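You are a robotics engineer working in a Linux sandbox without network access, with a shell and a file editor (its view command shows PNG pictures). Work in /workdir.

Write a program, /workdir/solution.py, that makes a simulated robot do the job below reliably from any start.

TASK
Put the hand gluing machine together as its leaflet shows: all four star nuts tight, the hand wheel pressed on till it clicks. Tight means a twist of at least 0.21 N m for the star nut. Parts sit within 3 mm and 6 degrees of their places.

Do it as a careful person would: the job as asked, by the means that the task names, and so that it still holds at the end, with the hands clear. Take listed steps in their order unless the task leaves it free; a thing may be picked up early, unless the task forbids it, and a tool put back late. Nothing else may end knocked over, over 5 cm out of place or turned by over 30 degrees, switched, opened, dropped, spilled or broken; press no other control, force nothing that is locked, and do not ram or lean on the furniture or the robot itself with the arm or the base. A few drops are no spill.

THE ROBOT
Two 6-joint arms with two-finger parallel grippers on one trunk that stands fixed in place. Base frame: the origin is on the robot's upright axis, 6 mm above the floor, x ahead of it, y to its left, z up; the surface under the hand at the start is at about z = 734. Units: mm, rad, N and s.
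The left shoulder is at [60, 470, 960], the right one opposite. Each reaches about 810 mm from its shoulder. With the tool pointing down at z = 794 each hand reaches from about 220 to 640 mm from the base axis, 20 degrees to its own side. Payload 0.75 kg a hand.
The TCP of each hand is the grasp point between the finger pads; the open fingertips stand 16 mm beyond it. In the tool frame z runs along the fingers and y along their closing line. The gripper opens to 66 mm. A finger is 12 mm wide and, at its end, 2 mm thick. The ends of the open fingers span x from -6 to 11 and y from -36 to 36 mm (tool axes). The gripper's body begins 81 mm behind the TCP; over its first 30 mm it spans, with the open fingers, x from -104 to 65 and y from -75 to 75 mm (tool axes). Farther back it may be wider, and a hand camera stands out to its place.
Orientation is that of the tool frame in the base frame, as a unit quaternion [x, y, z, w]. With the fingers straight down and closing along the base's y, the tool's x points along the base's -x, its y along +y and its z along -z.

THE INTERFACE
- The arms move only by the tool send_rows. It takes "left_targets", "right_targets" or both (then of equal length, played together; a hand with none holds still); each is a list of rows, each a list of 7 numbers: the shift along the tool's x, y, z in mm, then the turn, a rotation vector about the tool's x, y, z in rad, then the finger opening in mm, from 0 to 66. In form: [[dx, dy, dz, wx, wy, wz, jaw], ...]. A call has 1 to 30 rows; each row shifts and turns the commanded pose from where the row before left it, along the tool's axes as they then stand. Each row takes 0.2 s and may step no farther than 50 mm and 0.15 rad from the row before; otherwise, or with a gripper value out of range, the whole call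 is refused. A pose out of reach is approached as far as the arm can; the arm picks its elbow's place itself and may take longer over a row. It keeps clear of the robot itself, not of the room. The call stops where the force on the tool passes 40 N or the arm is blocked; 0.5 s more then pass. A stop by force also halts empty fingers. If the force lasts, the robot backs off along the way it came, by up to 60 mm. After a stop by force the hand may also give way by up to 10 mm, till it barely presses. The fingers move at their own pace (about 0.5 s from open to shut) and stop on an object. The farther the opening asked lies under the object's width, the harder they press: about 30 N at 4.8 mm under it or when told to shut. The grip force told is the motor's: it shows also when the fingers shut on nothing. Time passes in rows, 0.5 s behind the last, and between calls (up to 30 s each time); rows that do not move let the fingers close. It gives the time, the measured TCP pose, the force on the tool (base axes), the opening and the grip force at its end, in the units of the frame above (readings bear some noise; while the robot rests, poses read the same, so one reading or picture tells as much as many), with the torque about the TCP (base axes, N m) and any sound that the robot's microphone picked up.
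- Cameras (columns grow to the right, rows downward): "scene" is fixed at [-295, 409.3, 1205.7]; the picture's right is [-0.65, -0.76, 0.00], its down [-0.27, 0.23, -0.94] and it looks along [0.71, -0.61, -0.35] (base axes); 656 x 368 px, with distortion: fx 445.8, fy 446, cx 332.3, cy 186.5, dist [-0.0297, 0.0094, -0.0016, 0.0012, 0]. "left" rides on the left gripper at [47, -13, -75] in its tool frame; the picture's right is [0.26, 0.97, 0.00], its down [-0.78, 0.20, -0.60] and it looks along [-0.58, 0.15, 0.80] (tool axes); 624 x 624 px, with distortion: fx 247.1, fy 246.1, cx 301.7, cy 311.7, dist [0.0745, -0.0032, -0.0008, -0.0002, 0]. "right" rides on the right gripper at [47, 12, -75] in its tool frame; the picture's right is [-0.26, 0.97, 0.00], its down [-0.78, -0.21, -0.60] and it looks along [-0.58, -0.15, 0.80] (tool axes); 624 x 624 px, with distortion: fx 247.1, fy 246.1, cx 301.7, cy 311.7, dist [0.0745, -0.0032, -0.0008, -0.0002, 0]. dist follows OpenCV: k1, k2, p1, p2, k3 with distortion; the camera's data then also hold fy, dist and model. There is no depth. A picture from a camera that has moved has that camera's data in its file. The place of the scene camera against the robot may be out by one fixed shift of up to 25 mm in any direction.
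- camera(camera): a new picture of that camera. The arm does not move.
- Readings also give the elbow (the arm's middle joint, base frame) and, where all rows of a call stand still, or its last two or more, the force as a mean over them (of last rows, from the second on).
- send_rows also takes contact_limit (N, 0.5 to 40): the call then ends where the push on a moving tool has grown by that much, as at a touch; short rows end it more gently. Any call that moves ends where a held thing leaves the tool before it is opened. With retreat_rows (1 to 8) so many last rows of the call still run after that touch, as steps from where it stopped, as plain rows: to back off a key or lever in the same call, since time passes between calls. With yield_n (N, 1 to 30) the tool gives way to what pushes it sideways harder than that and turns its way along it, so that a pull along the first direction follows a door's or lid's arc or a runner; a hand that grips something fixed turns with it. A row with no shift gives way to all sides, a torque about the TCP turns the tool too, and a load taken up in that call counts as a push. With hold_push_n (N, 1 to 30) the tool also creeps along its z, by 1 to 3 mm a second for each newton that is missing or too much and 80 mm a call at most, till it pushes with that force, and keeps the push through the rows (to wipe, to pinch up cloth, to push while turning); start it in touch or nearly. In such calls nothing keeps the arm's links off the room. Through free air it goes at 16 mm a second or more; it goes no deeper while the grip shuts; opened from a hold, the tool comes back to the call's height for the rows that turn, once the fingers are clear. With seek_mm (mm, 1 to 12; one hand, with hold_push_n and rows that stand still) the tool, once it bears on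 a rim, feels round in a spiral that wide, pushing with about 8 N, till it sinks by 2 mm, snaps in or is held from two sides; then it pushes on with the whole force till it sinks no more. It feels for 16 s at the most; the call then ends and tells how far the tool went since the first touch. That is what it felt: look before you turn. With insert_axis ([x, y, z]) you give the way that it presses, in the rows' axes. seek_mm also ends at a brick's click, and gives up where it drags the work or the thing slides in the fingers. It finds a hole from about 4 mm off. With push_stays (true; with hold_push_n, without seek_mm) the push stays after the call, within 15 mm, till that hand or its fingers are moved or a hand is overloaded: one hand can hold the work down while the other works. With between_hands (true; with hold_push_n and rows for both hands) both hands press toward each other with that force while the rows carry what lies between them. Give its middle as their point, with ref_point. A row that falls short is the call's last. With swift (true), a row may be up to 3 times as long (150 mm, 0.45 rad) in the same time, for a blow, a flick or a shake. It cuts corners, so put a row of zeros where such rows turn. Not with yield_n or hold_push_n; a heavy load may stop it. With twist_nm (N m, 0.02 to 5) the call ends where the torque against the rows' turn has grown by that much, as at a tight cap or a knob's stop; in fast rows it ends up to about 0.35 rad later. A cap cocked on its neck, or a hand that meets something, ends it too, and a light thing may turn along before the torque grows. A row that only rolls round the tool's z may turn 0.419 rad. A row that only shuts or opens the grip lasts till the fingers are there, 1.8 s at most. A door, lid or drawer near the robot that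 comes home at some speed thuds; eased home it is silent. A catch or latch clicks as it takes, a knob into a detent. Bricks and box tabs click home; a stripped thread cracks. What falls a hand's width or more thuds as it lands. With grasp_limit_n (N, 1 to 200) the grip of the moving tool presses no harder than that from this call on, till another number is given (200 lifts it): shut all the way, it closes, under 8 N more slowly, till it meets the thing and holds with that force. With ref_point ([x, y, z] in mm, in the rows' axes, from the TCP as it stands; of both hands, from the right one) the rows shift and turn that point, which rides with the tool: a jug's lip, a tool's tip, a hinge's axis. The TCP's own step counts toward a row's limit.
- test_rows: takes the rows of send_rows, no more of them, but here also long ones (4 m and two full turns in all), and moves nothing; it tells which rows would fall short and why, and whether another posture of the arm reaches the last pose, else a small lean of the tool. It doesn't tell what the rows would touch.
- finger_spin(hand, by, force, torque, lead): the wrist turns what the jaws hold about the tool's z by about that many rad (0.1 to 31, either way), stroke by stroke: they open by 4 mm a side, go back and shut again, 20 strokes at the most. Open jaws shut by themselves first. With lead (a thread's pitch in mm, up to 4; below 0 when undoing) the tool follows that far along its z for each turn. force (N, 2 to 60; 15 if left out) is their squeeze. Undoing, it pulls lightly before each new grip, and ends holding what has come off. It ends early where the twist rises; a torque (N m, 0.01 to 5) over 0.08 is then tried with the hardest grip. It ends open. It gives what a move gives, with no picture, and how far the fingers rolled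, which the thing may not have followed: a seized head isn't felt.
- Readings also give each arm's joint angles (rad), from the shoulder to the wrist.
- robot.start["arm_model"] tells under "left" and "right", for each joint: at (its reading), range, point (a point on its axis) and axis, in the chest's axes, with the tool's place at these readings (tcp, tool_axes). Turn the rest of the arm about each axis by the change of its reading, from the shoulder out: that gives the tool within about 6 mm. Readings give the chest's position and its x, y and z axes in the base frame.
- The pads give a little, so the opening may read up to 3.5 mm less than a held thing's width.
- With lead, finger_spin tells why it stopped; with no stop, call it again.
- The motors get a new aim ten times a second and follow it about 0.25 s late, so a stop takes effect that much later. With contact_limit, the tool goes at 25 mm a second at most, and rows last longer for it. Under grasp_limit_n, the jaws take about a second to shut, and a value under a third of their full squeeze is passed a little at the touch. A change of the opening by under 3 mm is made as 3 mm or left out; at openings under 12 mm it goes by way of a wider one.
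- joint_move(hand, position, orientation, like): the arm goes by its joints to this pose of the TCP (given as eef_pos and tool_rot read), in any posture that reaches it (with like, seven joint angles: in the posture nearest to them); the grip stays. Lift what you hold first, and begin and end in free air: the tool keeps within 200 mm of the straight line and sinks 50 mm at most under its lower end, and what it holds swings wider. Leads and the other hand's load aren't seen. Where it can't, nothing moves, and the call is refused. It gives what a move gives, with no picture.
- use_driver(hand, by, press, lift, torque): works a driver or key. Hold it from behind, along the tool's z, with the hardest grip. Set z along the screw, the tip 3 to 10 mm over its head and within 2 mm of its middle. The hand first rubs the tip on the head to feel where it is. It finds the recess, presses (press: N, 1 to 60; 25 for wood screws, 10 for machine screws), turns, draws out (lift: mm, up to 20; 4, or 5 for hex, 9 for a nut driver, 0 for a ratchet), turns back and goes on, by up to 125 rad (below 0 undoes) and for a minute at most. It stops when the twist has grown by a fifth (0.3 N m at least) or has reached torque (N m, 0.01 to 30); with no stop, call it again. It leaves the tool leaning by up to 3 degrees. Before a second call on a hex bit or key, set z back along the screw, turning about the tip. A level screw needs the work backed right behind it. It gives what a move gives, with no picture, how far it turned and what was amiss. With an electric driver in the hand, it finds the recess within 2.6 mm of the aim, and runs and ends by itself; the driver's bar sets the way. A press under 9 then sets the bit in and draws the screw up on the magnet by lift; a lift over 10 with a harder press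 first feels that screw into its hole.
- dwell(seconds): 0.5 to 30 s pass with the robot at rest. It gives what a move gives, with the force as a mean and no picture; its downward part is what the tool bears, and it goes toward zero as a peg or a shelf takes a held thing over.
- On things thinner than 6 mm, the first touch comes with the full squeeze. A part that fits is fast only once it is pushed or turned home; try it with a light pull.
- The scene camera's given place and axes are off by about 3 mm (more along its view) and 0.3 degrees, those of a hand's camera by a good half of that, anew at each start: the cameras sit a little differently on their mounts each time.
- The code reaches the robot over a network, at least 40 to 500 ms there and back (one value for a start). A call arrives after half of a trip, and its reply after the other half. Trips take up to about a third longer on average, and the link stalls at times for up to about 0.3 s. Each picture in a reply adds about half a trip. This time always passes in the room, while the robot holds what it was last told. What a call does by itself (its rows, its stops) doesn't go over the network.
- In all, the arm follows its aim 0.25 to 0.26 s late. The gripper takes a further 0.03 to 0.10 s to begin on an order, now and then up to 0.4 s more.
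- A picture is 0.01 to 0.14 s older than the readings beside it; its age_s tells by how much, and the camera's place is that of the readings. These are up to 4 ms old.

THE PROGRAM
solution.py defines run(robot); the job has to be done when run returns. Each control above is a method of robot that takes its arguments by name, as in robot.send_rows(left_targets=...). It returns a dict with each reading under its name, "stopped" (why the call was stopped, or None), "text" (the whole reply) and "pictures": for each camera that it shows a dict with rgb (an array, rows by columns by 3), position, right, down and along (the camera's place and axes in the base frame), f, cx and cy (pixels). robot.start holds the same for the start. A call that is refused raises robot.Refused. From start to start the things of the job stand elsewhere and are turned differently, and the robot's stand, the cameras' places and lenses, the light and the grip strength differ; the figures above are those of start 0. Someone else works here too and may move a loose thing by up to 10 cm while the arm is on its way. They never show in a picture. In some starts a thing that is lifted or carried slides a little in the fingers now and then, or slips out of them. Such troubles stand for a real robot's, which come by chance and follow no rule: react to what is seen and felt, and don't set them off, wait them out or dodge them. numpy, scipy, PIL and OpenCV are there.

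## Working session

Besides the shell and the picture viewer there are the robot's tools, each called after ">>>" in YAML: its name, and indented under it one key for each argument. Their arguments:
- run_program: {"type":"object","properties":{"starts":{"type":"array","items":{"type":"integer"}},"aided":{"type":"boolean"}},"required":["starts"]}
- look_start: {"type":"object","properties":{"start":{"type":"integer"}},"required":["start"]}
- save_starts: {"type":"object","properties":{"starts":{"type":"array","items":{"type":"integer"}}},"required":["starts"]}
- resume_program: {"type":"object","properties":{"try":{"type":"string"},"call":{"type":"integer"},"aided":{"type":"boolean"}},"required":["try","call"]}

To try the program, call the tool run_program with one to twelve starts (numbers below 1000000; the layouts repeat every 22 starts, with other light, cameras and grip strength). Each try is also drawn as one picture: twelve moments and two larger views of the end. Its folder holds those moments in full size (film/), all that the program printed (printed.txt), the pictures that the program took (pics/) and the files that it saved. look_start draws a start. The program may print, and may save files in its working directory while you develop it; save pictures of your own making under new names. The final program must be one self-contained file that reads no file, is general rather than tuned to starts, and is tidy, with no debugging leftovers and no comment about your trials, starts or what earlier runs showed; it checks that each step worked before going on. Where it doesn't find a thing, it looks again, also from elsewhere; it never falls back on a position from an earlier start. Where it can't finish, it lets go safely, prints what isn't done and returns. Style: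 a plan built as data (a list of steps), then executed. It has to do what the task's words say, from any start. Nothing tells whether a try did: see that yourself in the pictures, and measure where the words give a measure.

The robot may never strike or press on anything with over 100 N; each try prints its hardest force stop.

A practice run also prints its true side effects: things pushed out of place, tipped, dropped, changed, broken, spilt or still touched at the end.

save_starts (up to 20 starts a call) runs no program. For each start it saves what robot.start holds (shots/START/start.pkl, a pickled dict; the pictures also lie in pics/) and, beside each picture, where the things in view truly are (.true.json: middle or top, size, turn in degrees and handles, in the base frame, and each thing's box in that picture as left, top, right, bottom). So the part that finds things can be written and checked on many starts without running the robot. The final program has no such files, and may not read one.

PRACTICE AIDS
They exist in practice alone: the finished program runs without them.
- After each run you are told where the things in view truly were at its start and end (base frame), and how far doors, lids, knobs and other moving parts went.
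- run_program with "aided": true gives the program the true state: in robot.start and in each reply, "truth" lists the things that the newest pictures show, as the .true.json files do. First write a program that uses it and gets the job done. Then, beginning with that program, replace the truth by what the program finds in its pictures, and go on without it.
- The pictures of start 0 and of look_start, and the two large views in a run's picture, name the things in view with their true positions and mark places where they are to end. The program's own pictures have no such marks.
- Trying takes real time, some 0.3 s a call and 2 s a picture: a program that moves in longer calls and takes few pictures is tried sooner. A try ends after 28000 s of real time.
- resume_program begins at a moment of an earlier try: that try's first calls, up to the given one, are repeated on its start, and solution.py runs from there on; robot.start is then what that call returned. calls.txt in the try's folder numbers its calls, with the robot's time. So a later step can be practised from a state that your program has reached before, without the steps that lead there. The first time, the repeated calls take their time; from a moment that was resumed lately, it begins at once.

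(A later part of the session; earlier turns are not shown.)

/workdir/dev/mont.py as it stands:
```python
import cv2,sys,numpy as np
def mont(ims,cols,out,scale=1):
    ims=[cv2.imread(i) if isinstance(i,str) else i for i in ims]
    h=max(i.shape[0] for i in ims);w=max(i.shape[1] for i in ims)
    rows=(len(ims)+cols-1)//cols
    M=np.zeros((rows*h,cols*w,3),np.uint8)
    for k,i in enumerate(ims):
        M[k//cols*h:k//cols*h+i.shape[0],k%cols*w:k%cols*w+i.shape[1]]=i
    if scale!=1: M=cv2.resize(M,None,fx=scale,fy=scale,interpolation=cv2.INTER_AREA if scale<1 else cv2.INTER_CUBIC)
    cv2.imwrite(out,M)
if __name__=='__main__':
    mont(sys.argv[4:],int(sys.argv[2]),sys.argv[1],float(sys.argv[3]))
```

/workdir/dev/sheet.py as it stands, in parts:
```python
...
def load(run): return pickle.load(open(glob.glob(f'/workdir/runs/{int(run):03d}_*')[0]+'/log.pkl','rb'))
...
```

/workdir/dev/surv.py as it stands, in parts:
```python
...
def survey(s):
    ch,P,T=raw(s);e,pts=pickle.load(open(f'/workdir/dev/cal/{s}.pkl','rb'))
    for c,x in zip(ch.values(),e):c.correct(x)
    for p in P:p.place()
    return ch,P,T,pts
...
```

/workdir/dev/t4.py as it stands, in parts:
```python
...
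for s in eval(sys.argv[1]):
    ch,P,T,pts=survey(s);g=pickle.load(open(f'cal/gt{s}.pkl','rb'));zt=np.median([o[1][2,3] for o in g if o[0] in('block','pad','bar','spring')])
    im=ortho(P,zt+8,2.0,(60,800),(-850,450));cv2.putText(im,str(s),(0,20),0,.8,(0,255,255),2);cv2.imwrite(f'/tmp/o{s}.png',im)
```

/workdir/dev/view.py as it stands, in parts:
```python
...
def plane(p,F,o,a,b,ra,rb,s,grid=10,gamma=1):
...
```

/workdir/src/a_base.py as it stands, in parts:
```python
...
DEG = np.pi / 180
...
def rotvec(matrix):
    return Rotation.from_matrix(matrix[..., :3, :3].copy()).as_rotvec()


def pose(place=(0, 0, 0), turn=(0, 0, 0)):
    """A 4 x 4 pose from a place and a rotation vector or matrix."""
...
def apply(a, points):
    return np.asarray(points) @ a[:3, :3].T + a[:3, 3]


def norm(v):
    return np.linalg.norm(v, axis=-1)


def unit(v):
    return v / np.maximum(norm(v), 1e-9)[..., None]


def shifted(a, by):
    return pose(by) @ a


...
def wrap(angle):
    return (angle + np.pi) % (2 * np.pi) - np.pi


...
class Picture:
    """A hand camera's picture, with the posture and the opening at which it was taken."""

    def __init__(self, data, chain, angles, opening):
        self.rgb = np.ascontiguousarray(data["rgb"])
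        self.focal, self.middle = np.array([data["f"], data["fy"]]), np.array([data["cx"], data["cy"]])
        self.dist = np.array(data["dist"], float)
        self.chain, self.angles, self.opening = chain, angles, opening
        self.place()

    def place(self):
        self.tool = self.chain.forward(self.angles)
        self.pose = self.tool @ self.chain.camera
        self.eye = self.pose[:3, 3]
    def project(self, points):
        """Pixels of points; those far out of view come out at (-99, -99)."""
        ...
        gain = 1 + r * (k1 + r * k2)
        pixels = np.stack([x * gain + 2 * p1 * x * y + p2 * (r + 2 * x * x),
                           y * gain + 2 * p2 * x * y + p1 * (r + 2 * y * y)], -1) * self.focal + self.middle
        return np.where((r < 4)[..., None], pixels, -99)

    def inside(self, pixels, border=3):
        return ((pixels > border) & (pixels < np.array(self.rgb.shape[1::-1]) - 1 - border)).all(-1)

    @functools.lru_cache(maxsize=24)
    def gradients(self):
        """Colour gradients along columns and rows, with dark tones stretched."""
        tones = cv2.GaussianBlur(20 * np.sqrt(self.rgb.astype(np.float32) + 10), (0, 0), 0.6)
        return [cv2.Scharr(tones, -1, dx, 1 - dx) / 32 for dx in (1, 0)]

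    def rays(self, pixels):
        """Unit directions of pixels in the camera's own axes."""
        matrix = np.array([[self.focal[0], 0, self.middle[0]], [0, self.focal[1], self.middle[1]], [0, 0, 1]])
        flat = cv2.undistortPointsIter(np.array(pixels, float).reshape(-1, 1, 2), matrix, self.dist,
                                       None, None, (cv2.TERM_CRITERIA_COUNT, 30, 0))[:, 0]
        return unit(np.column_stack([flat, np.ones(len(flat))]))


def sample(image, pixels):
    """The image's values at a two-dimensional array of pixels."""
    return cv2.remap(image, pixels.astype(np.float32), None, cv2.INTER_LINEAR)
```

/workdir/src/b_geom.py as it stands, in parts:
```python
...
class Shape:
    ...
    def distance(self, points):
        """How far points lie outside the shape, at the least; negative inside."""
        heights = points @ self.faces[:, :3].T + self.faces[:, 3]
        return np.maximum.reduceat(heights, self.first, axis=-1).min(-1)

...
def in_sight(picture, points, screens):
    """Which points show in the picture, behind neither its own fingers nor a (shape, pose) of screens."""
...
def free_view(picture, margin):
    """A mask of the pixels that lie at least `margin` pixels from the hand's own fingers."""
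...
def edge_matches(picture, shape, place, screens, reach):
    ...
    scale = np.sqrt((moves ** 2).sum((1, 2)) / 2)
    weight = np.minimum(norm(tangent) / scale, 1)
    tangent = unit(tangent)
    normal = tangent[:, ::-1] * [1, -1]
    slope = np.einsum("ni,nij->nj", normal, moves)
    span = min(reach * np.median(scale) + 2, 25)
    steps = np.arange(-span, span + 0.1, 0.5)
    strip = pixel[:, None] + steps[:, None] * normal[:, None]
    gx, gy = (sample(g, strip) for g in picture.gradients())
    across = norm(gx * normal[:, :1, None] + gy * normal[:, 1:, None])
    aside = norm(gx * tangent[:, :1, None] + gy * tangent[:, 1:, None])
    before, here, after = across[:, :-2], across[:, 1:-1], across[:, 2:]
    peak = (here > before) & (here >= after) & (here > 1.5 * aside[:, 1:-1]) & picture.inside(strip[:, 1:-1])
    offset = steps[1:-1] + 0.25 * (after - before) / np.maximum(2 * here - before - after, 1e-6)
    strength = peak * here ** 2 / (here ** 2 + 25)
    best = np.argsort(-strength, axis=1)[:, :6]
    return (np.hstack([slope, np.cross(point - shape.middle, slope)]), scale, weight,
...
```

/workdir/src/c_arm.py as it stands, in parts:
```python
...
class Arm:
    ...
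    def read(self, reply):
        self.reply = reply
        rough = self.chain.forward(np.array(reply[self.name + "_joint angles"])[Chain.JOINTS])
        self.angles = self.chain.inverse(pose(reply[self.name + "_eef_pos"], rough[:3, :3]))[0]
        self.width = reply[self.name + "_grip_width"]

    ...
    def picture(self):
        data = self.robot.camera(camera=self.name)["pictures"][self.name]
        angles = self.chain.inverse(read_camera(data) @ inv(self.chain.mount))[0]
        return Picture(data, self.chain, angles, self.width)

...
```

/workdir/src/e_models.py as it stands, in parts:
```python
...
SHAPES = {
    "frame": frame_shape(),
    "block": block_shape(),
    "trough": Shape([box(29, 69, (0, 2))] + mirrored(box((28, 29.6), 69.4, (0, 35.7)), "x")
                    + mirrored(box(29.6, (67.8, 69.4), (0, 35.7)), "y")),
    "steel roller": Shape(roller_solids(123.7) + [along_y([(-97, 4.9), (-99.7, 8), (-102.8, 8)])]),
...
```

View /tmp/a.png

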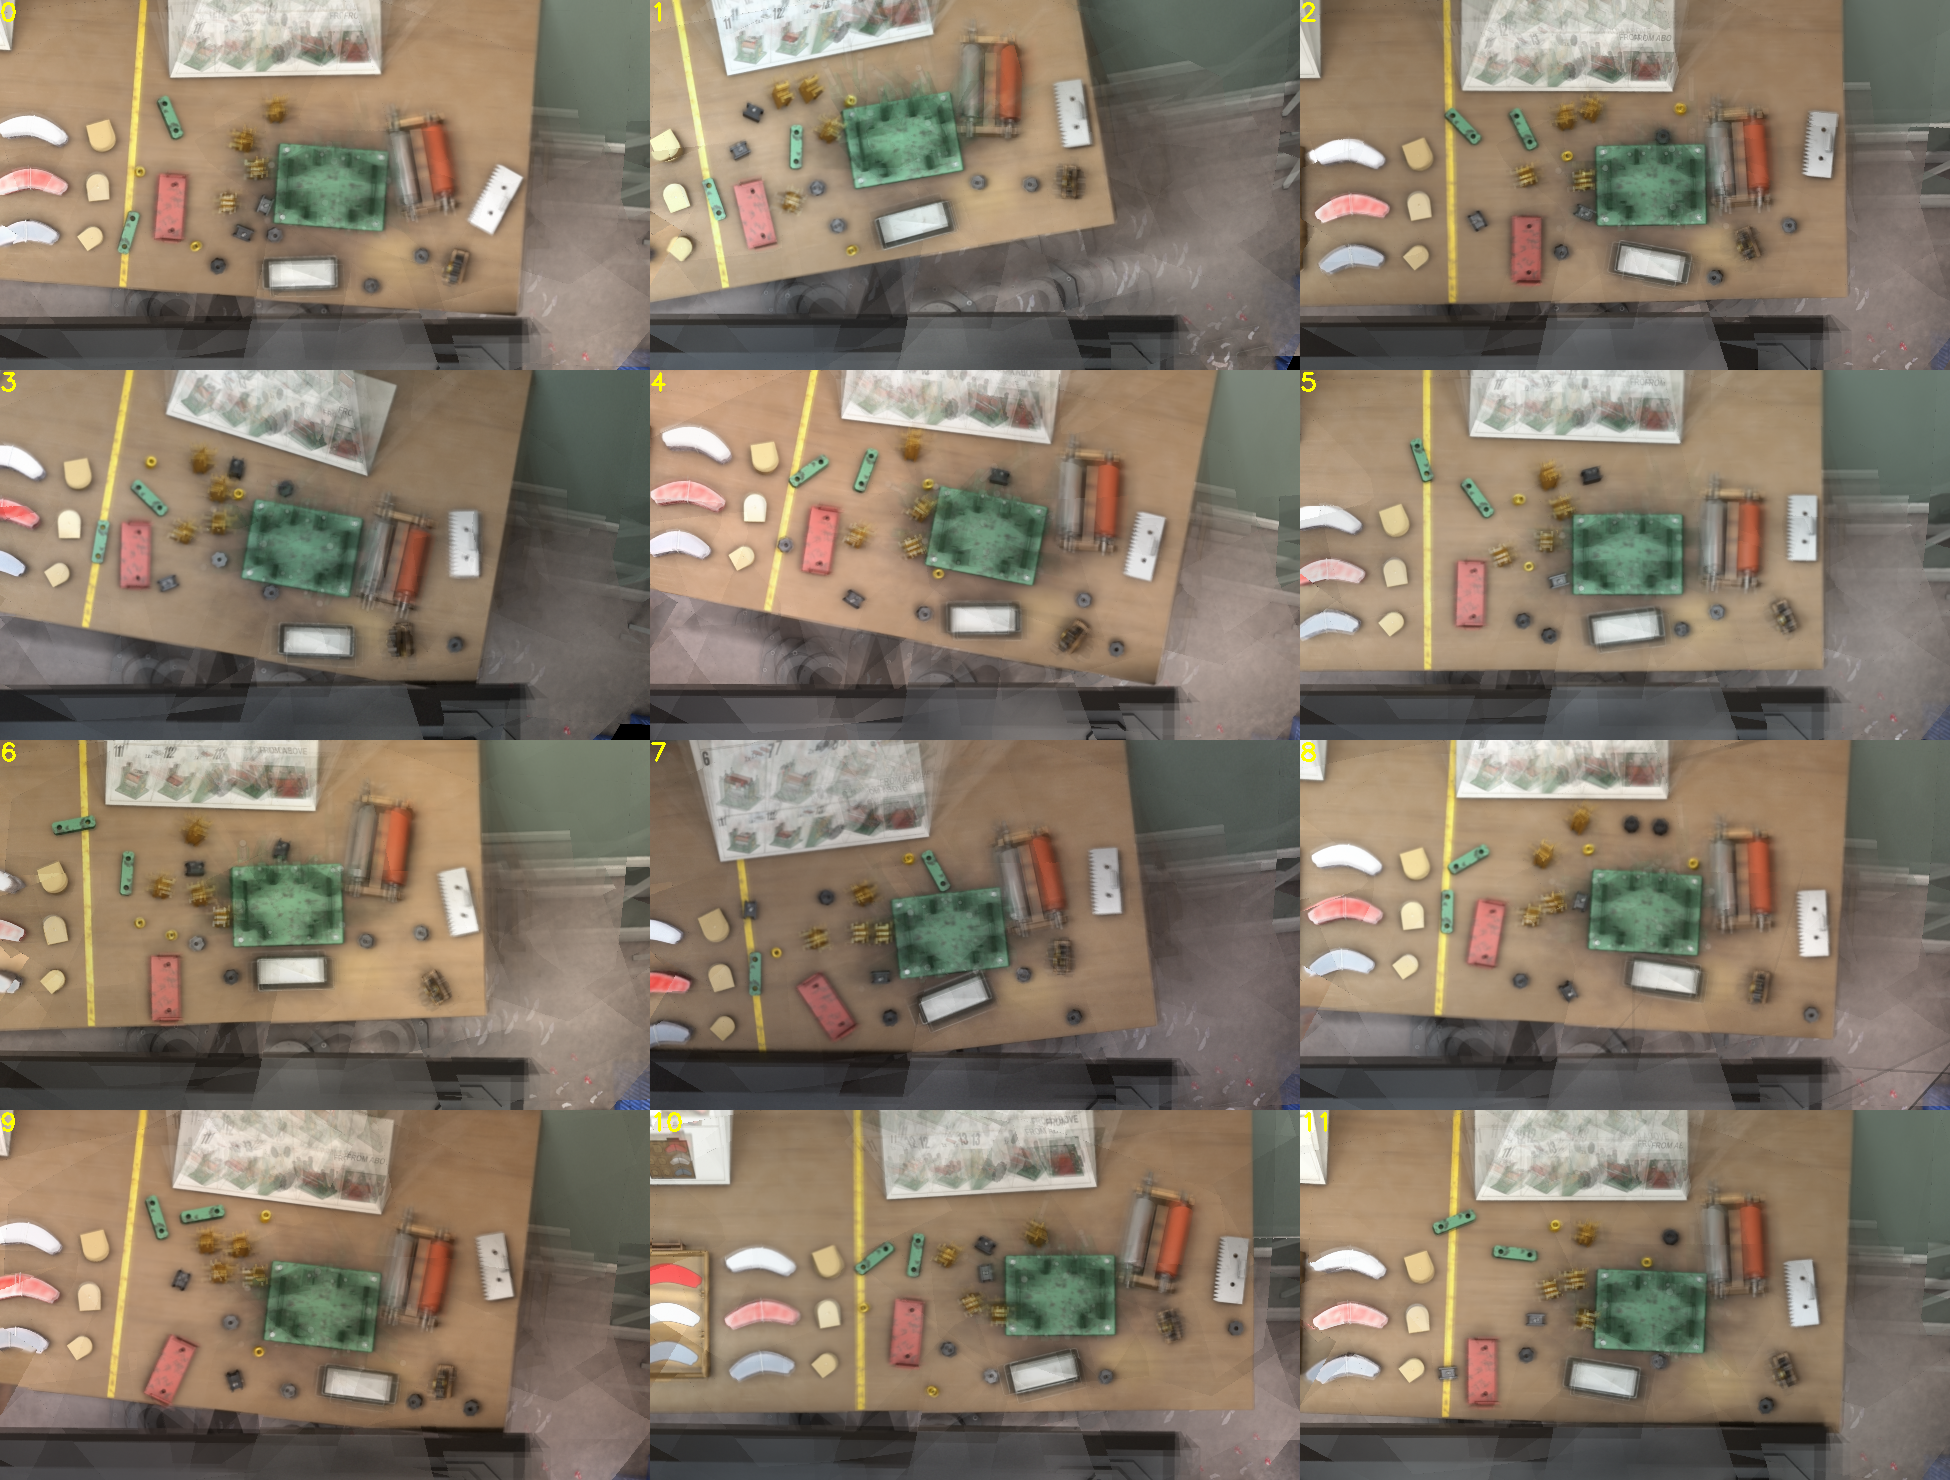

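View /tmp/b.png

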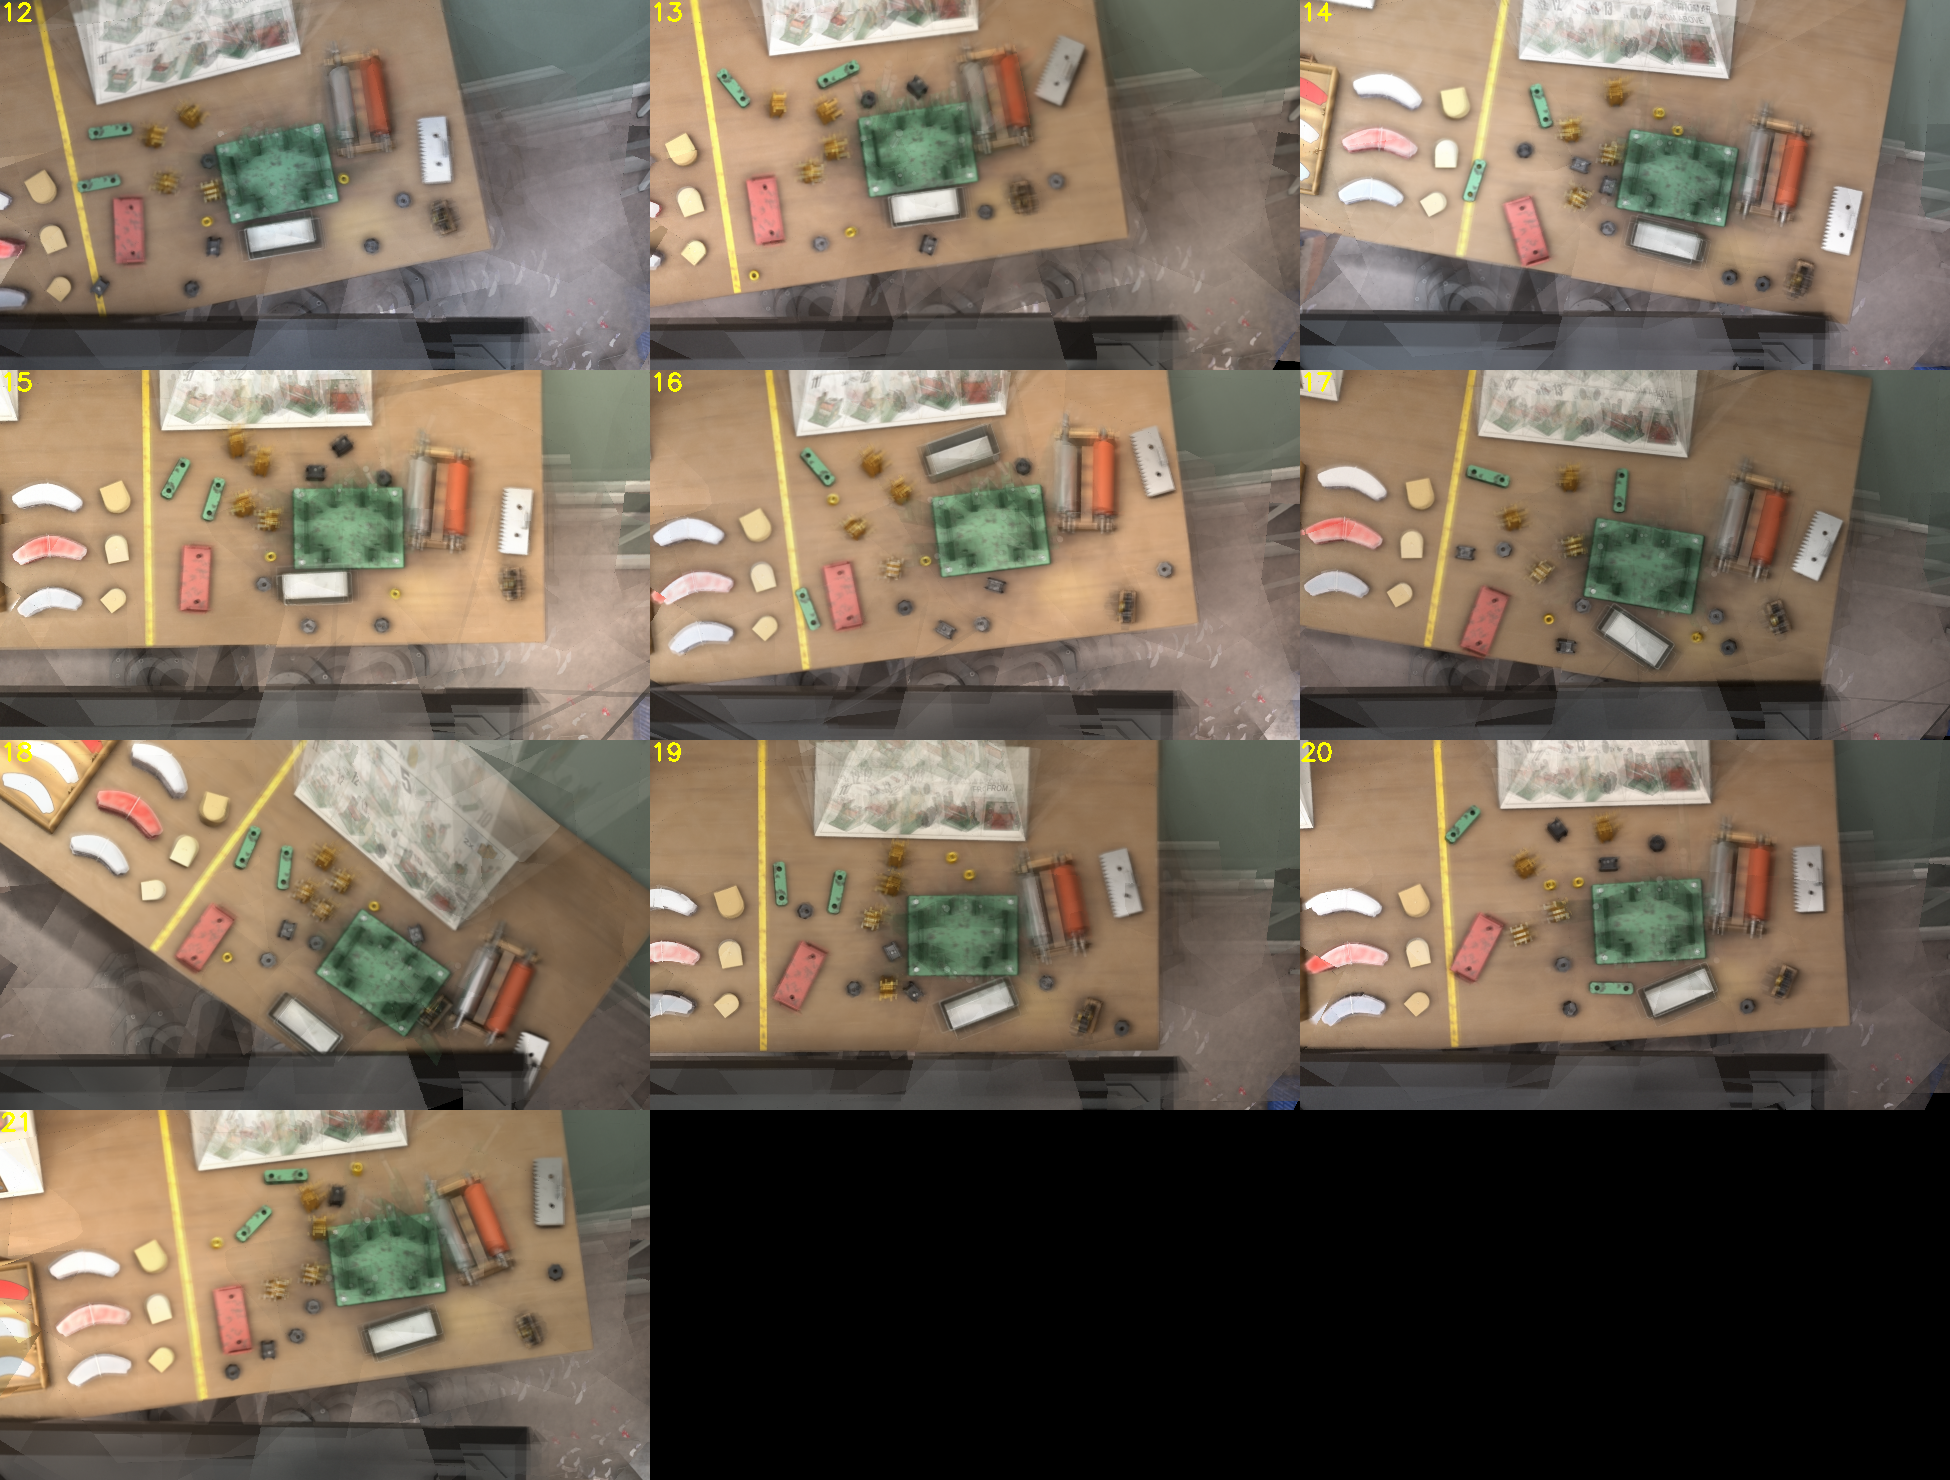

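```bash
cd /workdir && for d in runs/012_* runs/013_*; do echo $d $(stat -c '%w %y' $d/rec.pkl | awk '{print $2,$5}') $(cat $d/printed.txt|tail -1); done; cd dev; cat > t5.py <<'EOF'
from surv import *
from view import *
import pickle
H={}
def chroma(rgb):
    l=np.log(rgb.astype('f4')+8);return np.stack([l[...,0]-l[...,1],l[...,2]-l[...,1]],-1)
for s in range(22):
    ch,P,T,pts=survey(s);g=pickle.load(open(f'cal/gt{s}.pkl','rb'));zt=np.median([o[1][2,3] for o in g if o[0] in('block','pad','bar','spring')])
    B,A=np.meshgrid(np.arange(-450,300,8),np.arange(260,580,8));W=np.dstack([A,B,0*A+zt]);tb={};line=[]
    for p in P:
        px=p.project(W);m=sample(free_view(p,6),px)>0;p.c=chroma(p.rgb);v=sample(p.c,px)[m];v=v[v[:,0]-v[:,1]>.2];tb.setdefault(p.chain,[]).append(v)
    tb={k:np.median(np.concatenate(v),0) for k,v in tb.items()};print(s,[(v*100).round() for v in tb.values()])
    for p in P:
        px=p.project(W);m=sample(free_view(p,6),px)>0;H.setdefault('table',[]).append(sample(p.c,px)[m]-tb[p.chain])
        for k,G,sc,*_ in g:
            if sc<.5:continue
            sh=SHAPES[k];q=sh.low+np.random.rand(300,3)*(sh.high-sh.low);q=apply(G,q[sh.distance(q)<-.5]);q=q[in_sight(p,q,[])]
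            if len(q):H.setdefault(k,[]).append(sample(p.c,p.project(q)[None])[0]-tb[p.chain])
ims=[]
for k,v in H.items():
    v=np.concatenate(v);h=np.histogram2d(v[:,1],v[:,0],[np.arange(-1.8,.801,.02),np.arange(-1.3,1.101,.02)])[0];h=(255*(h/h.max())**.4).astype('u1');h=cv2.resize(cv2.applyColorMap(h,cv2.COLORMAP_JET),None,fx=3,fy=3)
    for t in np.arange(-1.5,1.1,.5):cv2.line(h,(int((t+1.3)*150),0),(int((t+1.3)*150),999),(255,255,255) if t==0 else (99,99,99));cv2.line(h,(0,int((t+1.8)*150)),(999,int((t+1.8)*150)),(255,255,255) if t==0 else (99,99,99))
    cv2.putText(h,k,(0,15),0,.6,(255,255,255));ims.append(h)
mont(ims,4,'/tmp/a.png')
EOF
python t5.py
```

```text
runs/012_start0 23:49:03.445313903 23:50:05.693316528 51 62.12239384651184
runs/012_start1 23:49:15.921314429 23:50:19.353317104 51 63.31217956542969
runs/012_start10 23:48:51.761313410 23:49:58.693316233 51 66.81233930587769
runs/012_start3 23:49:04.073313929 23:50:06.741316572 51 62.546061992645264
runs/012_start4 23:49:16.077314435 23:50:19.945317129 51 63.74732565879822
runs/012_start5 23:48:51.925313417 23:49:57.073316165 51 65.02572250366211
runs/012_start6 23:49:03.997313926 23:50:06.909316579 51 62.78153657913208
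runs/012_start7 23:49:02.789313875 23:50:09.069316671 51 66.15782403945923
runs/012_start8 23:48:51.577313402 23:50:01.405316347 51 69.70120215415955
runs/012_start9 23:48:51.625313404 23:49:56.821316154 51 65.06649398803711
runs/013_start11 23:50:43.697318131 23:51:45.337320731 51 61.51873302459717
runs/013_start12 23:50:44.221318153 23:51:47.389320818 51 63.050354957580566
runs/013_start13 23:50:55.757318640 23:51:58.617321291 51 62.74677133560181
runs/013_start14 23:50:43.637318129 23:51:45.773320749 51 62.0156466960907
runs/013_start15 23:50:43.409318119 23:51:42.669320618 51 59.12993574142456
runs/013_start16 23:51:06.397319089 23:52:06.137321608 51 59.62212944030762
runs/013_start17 23:50:53.937318563 23:51:58.725321296 51 64.67064642906189
runs/013_start19 23:51:07.237319124 23:52:08.473321707 51 61.11258602142334
runs/013_start20 23:50:55.877318645 23:51:56.777321213 51 60.77637577056885
runs/013_start21 23:50:54.929318605 23:51:56.949321221 51 61.89517259597778
0 [array([ 17., -21.], dtype=float32), array([ 18., -22.], dtype=float32)]
1 [array([ 11., -17.], dtype=float32), array([ 15., -22.], dtype=float32)]
2 [array([ 16., -21.], dtype=float32), array([ 16., -21.], dtype=float32)]
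3 [array([ 14., -16.], dtype=float32), array([ 14., -19.], dtype=float32)]
4 [array([ 21., -19.], dtype=float32), array([ 17., -18.], dtype=float32)]
5 [array([ 14., -18.], dtype=float32), array([ 13., -18.], dtype=float32)]
6 [array([ 18., -26.], dtype=float32), array([ 19., -27.], dtype=float32)]
7 [array([ 17., -17.], dtype=float32), array([ 18., -20.], dtype=float32)]
8 [array([ 14., -19.], dtype=float32), array([ 18., -22.], dtype=float32)]
9 [array([ 21., -22.], dtype=float32), array([ 23., -27.], dtype=float32)]
10 [array([ 14., -19.], dtype=float32), array([ 18., -22.], dtype=float32)]
11 [array([ 17., -22.], dtype=float32), array([ 16., -21.], dtype=float32)]
12 [array([ 17., -18.], dtype=float32), array([ 13., -14.], dtype=float32)]
13 [array([ 20., -19.], dtype=float32), array([ 20., -25.], dtype=float32)]
14 [array([ 14., -15.], dtype=float32), array([ 17., -17.], dtype=float32)]
15 [array([ 19., -25.], dtype=float32), array([ 19., -25.], dtype=float32)]
16 [array([ 18., -21.], dtype=float32), array([ 21., -25.], dtype=float32)]
17 [array([ 20., -23.], dtype=float32), array([ 17., -22.], dtype=float32)]
18 [array([ 19., -26.], dtype=float32), array([ 18., -23.], dtype=float32)]
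19 [array([ 20., -25.], dtype=float32), array([ 20., -26.], dtype=float32)]
20 [array([ 19., -20.], dtype=float32), array([ 21., -23.], dtype=float32)]
21 [array([ 23., -28.], dtype=float32), array([ 17., -25.], dtype=float32)]
```

View /tmp/a.png

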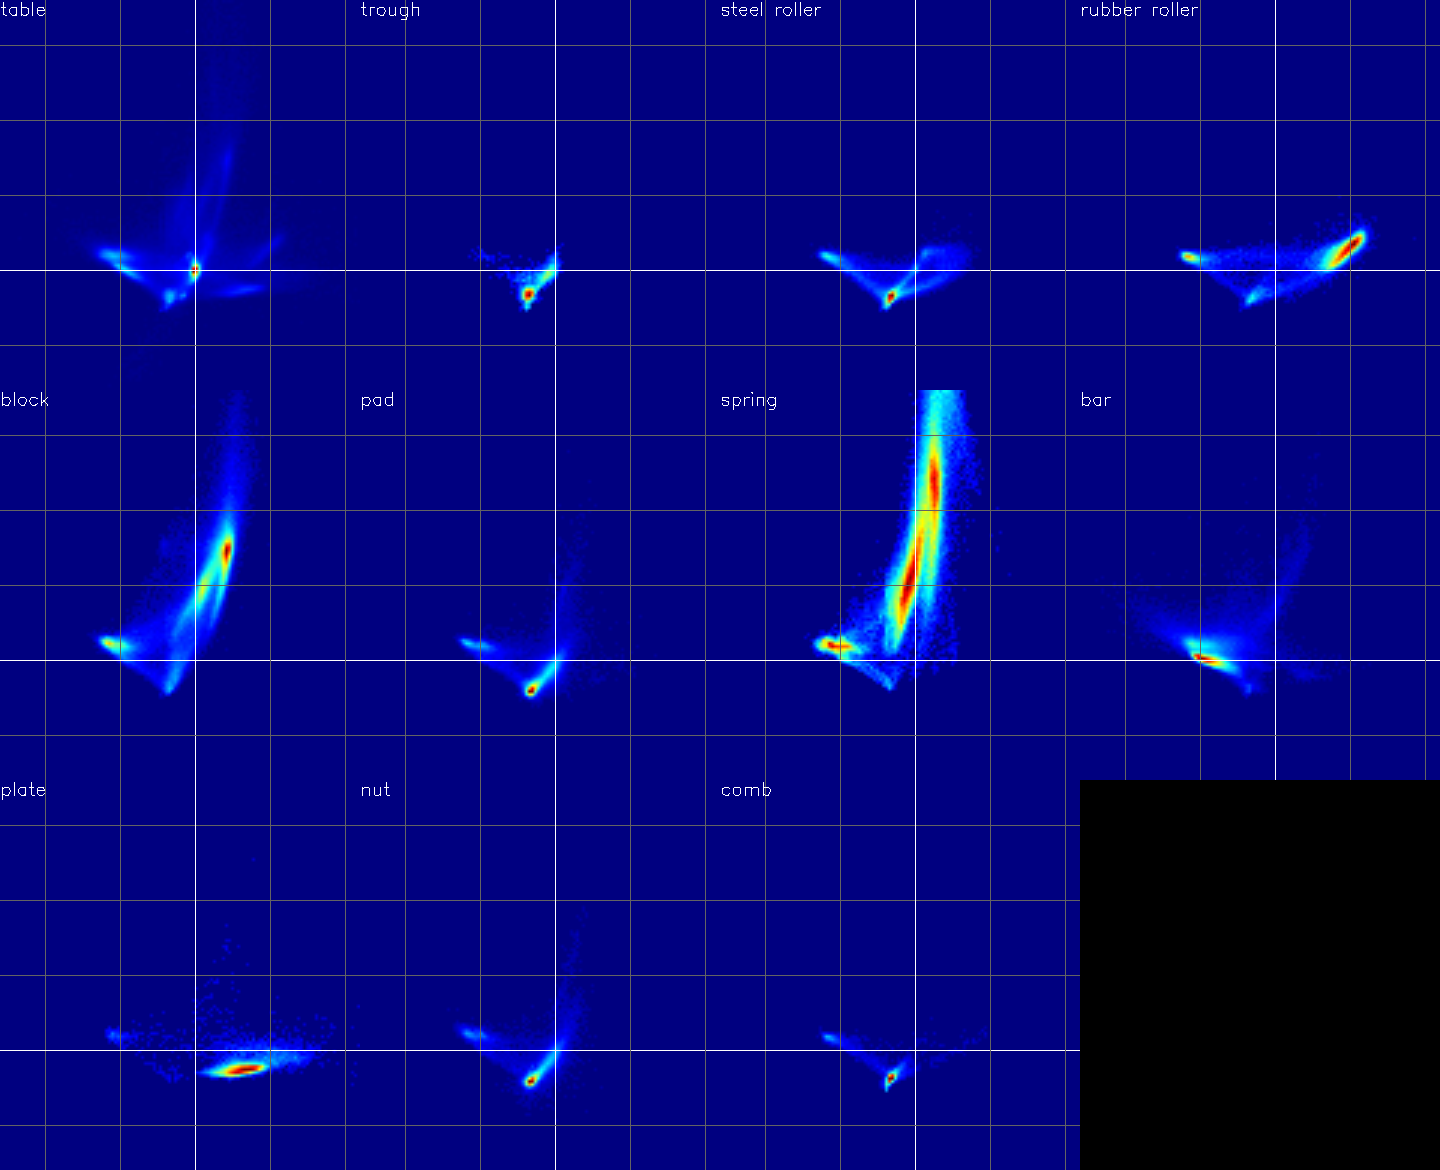

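```bash
cd /workdir && python - <<'EOF'
import re
a=open('src/a_base.py').read()
old=a[a.index("    @functools.lru_cache(maxsize=24)"):a.index("    def rays(self")]
new='''    def gradients(self, pixels):
        """Colour gradients along columns and rows at an array of pixels, with dark tones stretched."""
        low = np.clip(pixels[:, [0, -1]].min((0, 1)) - 4, 0, np.array(self.rgb.shape[1::-1]) - 8).astype(int)
        high = np.maximum(pixels[:, [0, -1]].max((0, 1)) + 6, low + 8).astype(int)
        tones = cv2.GaussianBlur(cv2.LUT(self.rgb[low[1]:high[1], low[0]:high[0]], self.TONES), (0, 0), 0.6)
        return [sample(cv2.Scharr(tones, -1, dx, 1 - dx, scale=1 / 32), pixels - low) for dx in (1, 0)]

'''
a=a.replace(old,new).replace('''at which it was taken."""

''','''at which it was taken."""

    TONES = 20 * np.sqrt(np.arange(256, dtype=np.float32) + 10)

''').replace("    return np.linalg.norm(v, axis=-1)","    return np.sqrt(np.einsum(\"...i,...i\", v, v))")
open('src/a_base.py','w').write(a)
b=open('src/b_geom.py').read()
b=b.replace("gx, gy = (sample(g, strip) for g in picture.gradients())","gx, gy = picture.gradients(strip)")
open('src/b_geom.py','w').write(b)
EOF
cd dev; cat > t6.py <<'EOF'
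from surv import *
from view import *
import pickle
# leaflet geometry from points and plane views
ims=[]
for s in (2,7,18):
    ch,P,T,pts=survey(s);g=pickle.load(open(f'cal/gt{s}.pkl','rb'));zt=np.median([o[1][2,3] for o in g if o[0] in('block','pad','bar','spring')])
    q=pts[(pts[:,0]>200)&(pts[:,0]<950)&(abs(pts[:,1]+200)<550)&(abs(pts[:,2]-zt)<30)];h,e=np.histogram(q[:,2]-zt,np.arange(-9,30,2));print(s,h)
    q=pts[(pts[:,0]>400)&(pts[:,0]<950)&(abs(pts[:,1]+200)<500)&(abs(pts[:,2]-zt-160)<140)];best=0
    for k in range(500):
        a,b,c=q[np.random.choice(len(q),3)];n=unit(np.cross(b-a,c-a));m=abs((q-a)@n)<2
        if norm(n)>.5 and m.sum()>np.sum(best):best=m
    q=q[best];c=q.mean(0);n=np.linalg.svd(q-c,full_matrices=False)[2][2];n*=np.sign(n[2]);a=unit(np.cross(Z,n));b=np.cross(n,a);c=c-b*(c[2]-zt)/b[2]
    print(len(q),np.arccos(n[2])/DEG,c,np.percentile((q-c)@a,[0,1,99,100]),np.percentile((q-c)@b,[0,1,99,100]))
    for i in (12,21): ims.append(plane(P[i],np.eye(4),c,a,b,(-300,300),(-30,400),1,20))
mont(ims,2,'/tmp/a.png')
EOF
python t6.py
```

```text
2 [  2   8  11  65 371 140  37  33  67 164 329 239 280 113  56  58  34  81  50]
2245 59.87009462212932 [617.6 -59.  738.4] [-181.6 -172.4  220.1  228.1] [ 22.2  26.4 178.3 201.3]
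7 [  1   4  10  27 100  50  26  44  69 171 146 121 172 121  55  23  27  41  67]
3105 59.78102862518758 [577.8 124.9 734.9] [-170.5 -167.5  222.4  227.7] [ 23.4  30.6 217.1 233.9]
18 [  0   3  16  54 259 170  74  52  95 173 186 119 387 112  58 188  94  48  58]
639 60.97997160718907 [ 590.5 -260.   743.3] [-148.1 -141.7  236.   249.8] [ 23.2  25.8 225.8 263.8]
```

View /tmp/a.png

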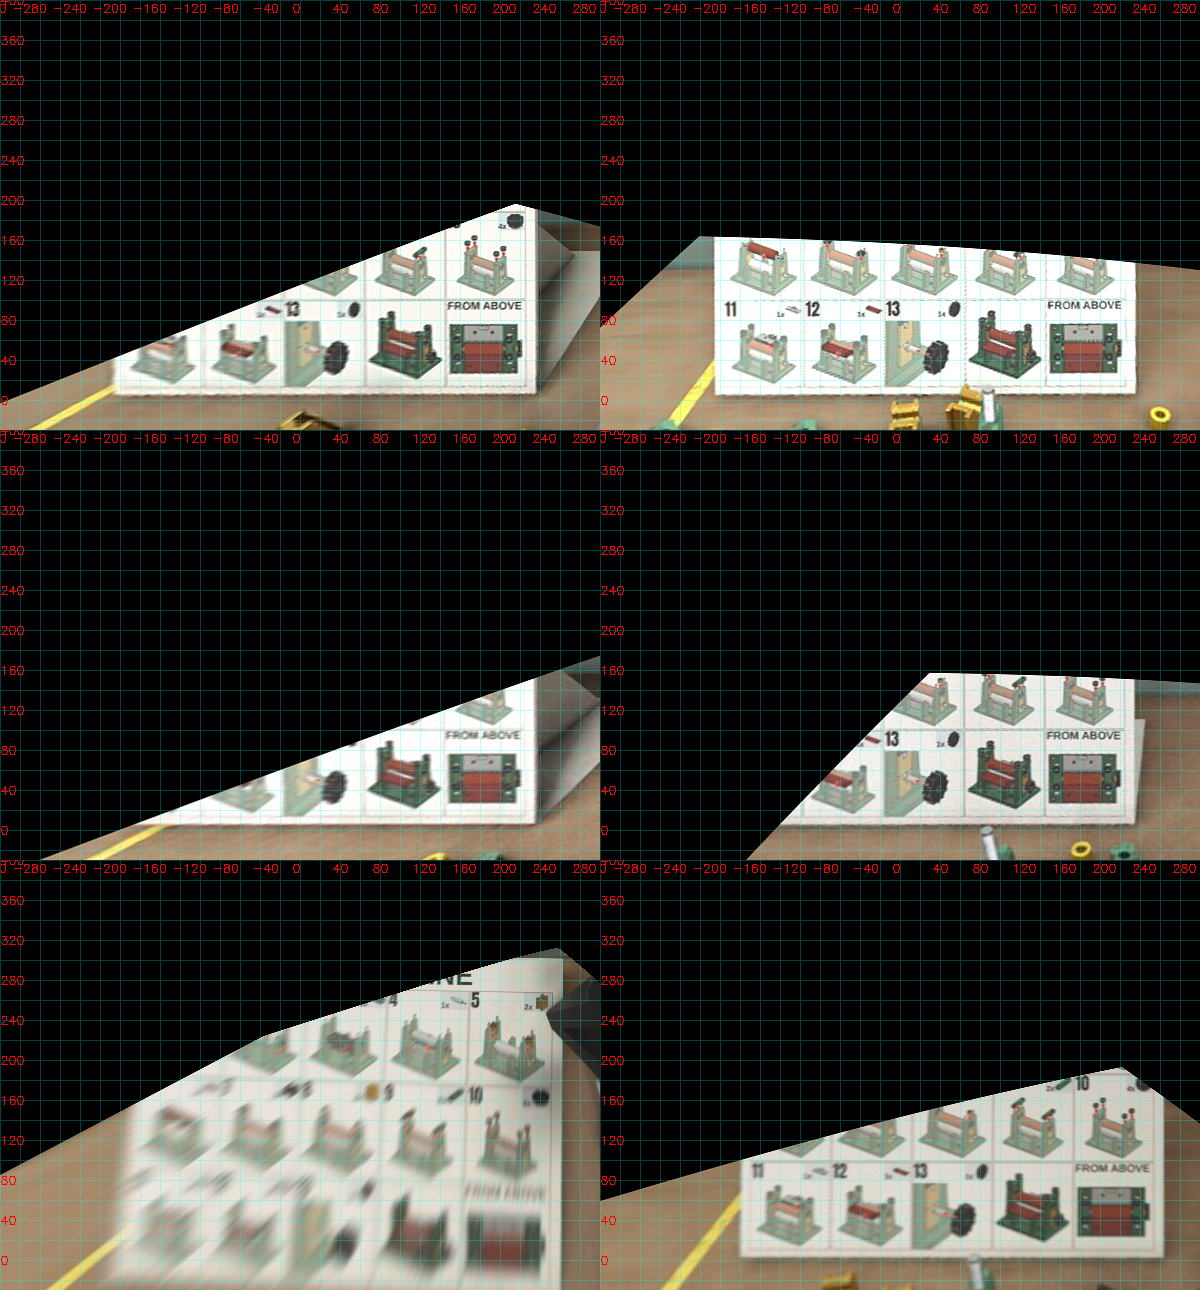

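```bash
cd /workdir && cat > src/f_find.py <<'EOF'
from e_models import *
GREEN, YELLOW, RED, GREY = range(4)
COLOUR = {"frame": GREEN, "bar": GREEN, "block": YELLOW, "spring": YELLOW, "rubber roller": RED, "plate": RED}
COUNT = {"block": 4, "nut": 4, "pad": 2, "spring": 2, "bar": 2}
RAISED = {"steel roller": 27, "rubber roller": 27, "comb": 12, "plate": 12, "wheel": 34}
FOLD = {"block": 2, "trough": 2, "rubber roller": 2, "pad": 2, "bar": 2, "nut": 7, "spring": 36}
# ---------------------------------------------------------------- finding things

CELL = 2.5


def tints(rgb):
    """How much redder and how much bluer than green each pixel is."""
    tones = np.log(rgb.astype(np.float32) + 8)
    return tones[..., ::2] - tones[..., 1:2]


def grid(low, high, cell, z):
    x, y = np.meshgrid(np.arange(low[0], high[0], cell), np.arange(low[1], high[1], cell), indexing="ij")
    return np.dstack([x, y, np.full_like(x, z)])


def wood_tint(pictures, table):
    """The tint of the bench as one camera sees it."""
    seen = []
    for picture in pictures:
        pixels = picture.project(grid((260, -450), (580, 300), 8.0, table))
        seen.append(tints(sample(picture.rgb, pixels)[sample(free_view(picture, 6), pixels) > 0]))
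    seen = np.concatenate(seen)
    return np.median(seen[seen @ [1, -1] > 0.15], axis=0)


def colours(picture, wood):
    """Masks of the green, yellow, red and grey pixels."""
    u, v = np.moveaxis(tints(cv2.GaussianBlur(picture.rgb, (0, 0), 0.7)) - wood, -1, 0)
    green = (u < -0.32) & (v > u)
    yellow = ~green & (v < -0.2) & (u < -0.6 * v)
    red = ~yellow & (u > 0.16)
    grey = ~green & (v - u > 0.5 * (wood[0] - wood[1])) & (u < 0)
    return np.dstack([green, yellow, red, grey]).astype(np.uint8)


class PlanView:
    """Level slices through a part of the bench, telling for each cell what colour the pictures see there."""

    def __init__(self, pictures, woods, low, high, table, levels=(0, 7, 15, 24, 34, 46)):
        self.low, self.table, self.levels = np.array(low[:2], float), table, levels
        cells = grid(low, high, CELL, table)
        self.votes = np.zeros((len(levels), *cells.shape[:2], 4), np.float32)
        self.seen = np.zeros(self.votes.shape[:3], np.float32)
        for picture in pictures:
            masks, free = colours(picture, woods[picture.chain]), free_view(picture, 5)
            for k, level in enumerate(levels):
                pixels = picture.project(cells + level * Z)
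                sight = picture.eye - cells - level * Z
                weight = (sample(free, pixels) * 1e5 * sight[..., 2] / np.maximum(norm(sight), 200) ** 3).astype(np.float32)
                self.votes[k] += sample(masks, pixels) * weight[..., None]
                self.seen[k] += weight
        self.bare = self.seen - self.votes.sum(-1)

    def guesses(self, shape, colour, rests, count):
        """The likeliest poses of a shape of that colour, best first, from poses `rests` over the origin."""
        votes = self.votes[..., colour]
        share = (votes / (votes + self.bare + 0.3 * (self.seen - votes - self.bare) + 0.05)) ** 2 - 0.5
        share *= self.seen / (self.seen + 0.1)
        matches = []
        for rest in rests:
            half = CELL * int(abs(apply(rest, shape.corners))[:, :2].max() / CELL + 5)
            inside = np.array([shape.distance(apply(inv(rest), grid((-half, -half), (half + 1, half + 1), CELL, level))) < 1.5
                               for level in self.levels], np.float32)
            around = np.array([cv2.dilate(layer, np.ones((7, 7))) - cv2.dilate(layer, np.ones((3, 3))) for layer in inside])
            stencil = inside / inside.sum() - around / around.sum()
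            matches.append(sum(cv2.filter2D(layer, -1, cut, borderType=cv2.BORDER_CONSTANT)
                               for layer, cut in zip(share, stencil) if cut.any()))
        best = np.max(matches, axis=0)
        found = []
        for _ in range(count):
            i, j = np.unravel_index(best.argmax(), best.shape)
            here = np.array([match[i, j] for match in matches])
            found.append((best[i, j], [shifted(rests[k], [*(self.low + CELL * np.array([i, j])), self.table])
                                       for k in np.argsort(-here)]))
            cv2.circle(best, (int(j), int(i)), int(min(shape.radius, 25) / CELL), -1.0, -1)
        return found
EOF
cd dev; cat > t7.py <<'EOF'
from surv import *
from view import *
from f_find import *
import pickle
for s in eval(sys.argv[1]):
    ch,P,T,pts=survey(s);g=pickle.load(open(f'cal/gt{s}.pkl','rb'));zt=np.median([o[1][2,3] for o in g if o[0] in('block','pad','bar','spring')])
    t=time.time();woods={c:wood_tint([p for p in P if p.chain is c],zt) for c in ch.values()}
    V=PlanView(P,woods,(80,-830),(760,430),zt);print(s,'view',time.time()-t)
    for k,sh in SHAPES.items():
        t=time.time();rests=[pose(RAISED.get(k,0)*Z,a*DEG*Z)@pose(-sh.middle*[1,1,0]) for a in np.arange(0,360/FOLD.get(k,1),10 if sh.radius>45 else 20)]
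        G=V.guesses(sh,COLOUR.get(k,GREY),rests,COUNT.get(k,1)+5);o=[]
        for sc,ps in G:
            d=[(norm((apply(x[1],sh.middle)-apply(ps[0],sh.middle))[:2]),x) for x in g];dd,x=min(d,key=lambda v:v[0])
            o.append('%.2f'%sc+('' if dd>15 else '(%s)'%x[0] if x[0]!=k else '*%d/%d'%(dd,abs(wrap(2*rotvec(inv(x[1])@ps[0])[2]))/2/DEG)))
        print('  %-14s %.1fs n=%d'%(k,time.time()-t,sum(x[0]==k for x in g)),*o)
    if len(sys.argv)>2:
        ims=[]
        for c,l in((0,1),(1,2),(1,3),(2,2),(3,2),(3,4)):
            v=V.votes[l,...,c];sh=(v/(v+V.bare[l]+.3*(V.seen[l]-v-V.bare[l])+.05))**2;ims.append(cv2.applyColorMap((255*sh[::-1,::-1]).astype('u1'),cv2.COLORMAP_JET))
        mont(ims,2,'/tmp/a.png',1.7)
EOF
OMP_NUM_THREADS=1 python t7.py '[0,21]' 1
```

```text
0 view 1.5294413566589355
  frame          3.8s n=0 0.21 0.20 0.19 0.19 0.19 0.17
  block          0.3s n=4 0.68*0/6 0.64*2/20 0.41(spring) 0.40*0/2 0.40*0/3 0.33 0.31(spring) 0.29 0.26
  trough         0.5s n=1 0.29(comb) 0.23*1/1 0.22 0.19 0.19 0.18
  steel roller   1.8s n=1 0.47*1/0 0.46 0.46(comb) 0.45 0.41 0.40
  rubber roller  0.7s n=1 0.63*0/0 0.50 0.44 0.39(plate) 0.35 0.30
  pad            0.2s n=2 0.51 0.51*0/8 0.50*1/3 0.49 0.44 0.41(nut) 0.39
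  spring         0.0s n=2 0.86*0/65 0.59*0/38 0.53 0.51 0.48 0.47(block) 0.47(block)
  bar            0.1s n=2 0.73*1/2 0.61*1/3 0.46 0.43 0.40 0.40 0.40
  nut            0.1s n=1 0.62(pad) 0.57 0.57 0.57(pad) 0.56*2/52 0.52 0.50 0.46 0.44
  comb           0.8s n=1 0.77*1/0 0.60(trough) 0.51 0.50 0.46 0.41
  plate          0.4s n=1 0.70*0/4 0.50 0.44 0.42(rubber roller) 0.35 0.32
  wheel          0.6s n=0 0.50 0.49 0.45 0.44 0.39 0.39(steel roller)
21 view 1.5597658157348633
  frame          3.9s n=0 0.24 0.19 0.19 0.18 0.18 0.18
  block          0.3s n=4 0.64*1/6 0.53*2/18 0.48*2/6 0.43*1/9 0.30(spring) 0.26(spring) 0.23 0.21 0.20
  trough         0.5s n=1 0.23 0.21 0.21 0.19 0.19 0.18
  steel roller   2.1s n=1 0.47 0.47 0.46 0.46 0.45*3/2 0.44
  rubber roller  0.7s n=1 0.56*4/2 0.44 0.43 0.36(plate) 0.30 0.30
  pad            0.2s n=2 0.54 0.52 0.51 0.47 0.42 0.42*1/16 0.40
  spring         0.0s n=2 0.77*1/72 0.73*2/87 0.46(block) 0.44(block) 0.43 0.43(block) 0.40
  bar            0.1s n=2 0.71*1/3 0.66*3/7 0.44 0.44 0.44 0.42 0.42
  nut            0.1s n=1 0.58 0.56 0.53(pad) 0.53 0.50 0.49 0.48 0.47 0.46*0/70
  comb           0.8s n=1 0.68*1/1 0.57(trough) 0.51 0.47 0.46 0.43
  plate          0.5s n=1 0.64*1/0 0.45 0.40 0.39 0.34 0.33
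  wheel          0.6s n=0 0.48 0.47 0.46 0.43 0.42 0.42(steel roller)
```

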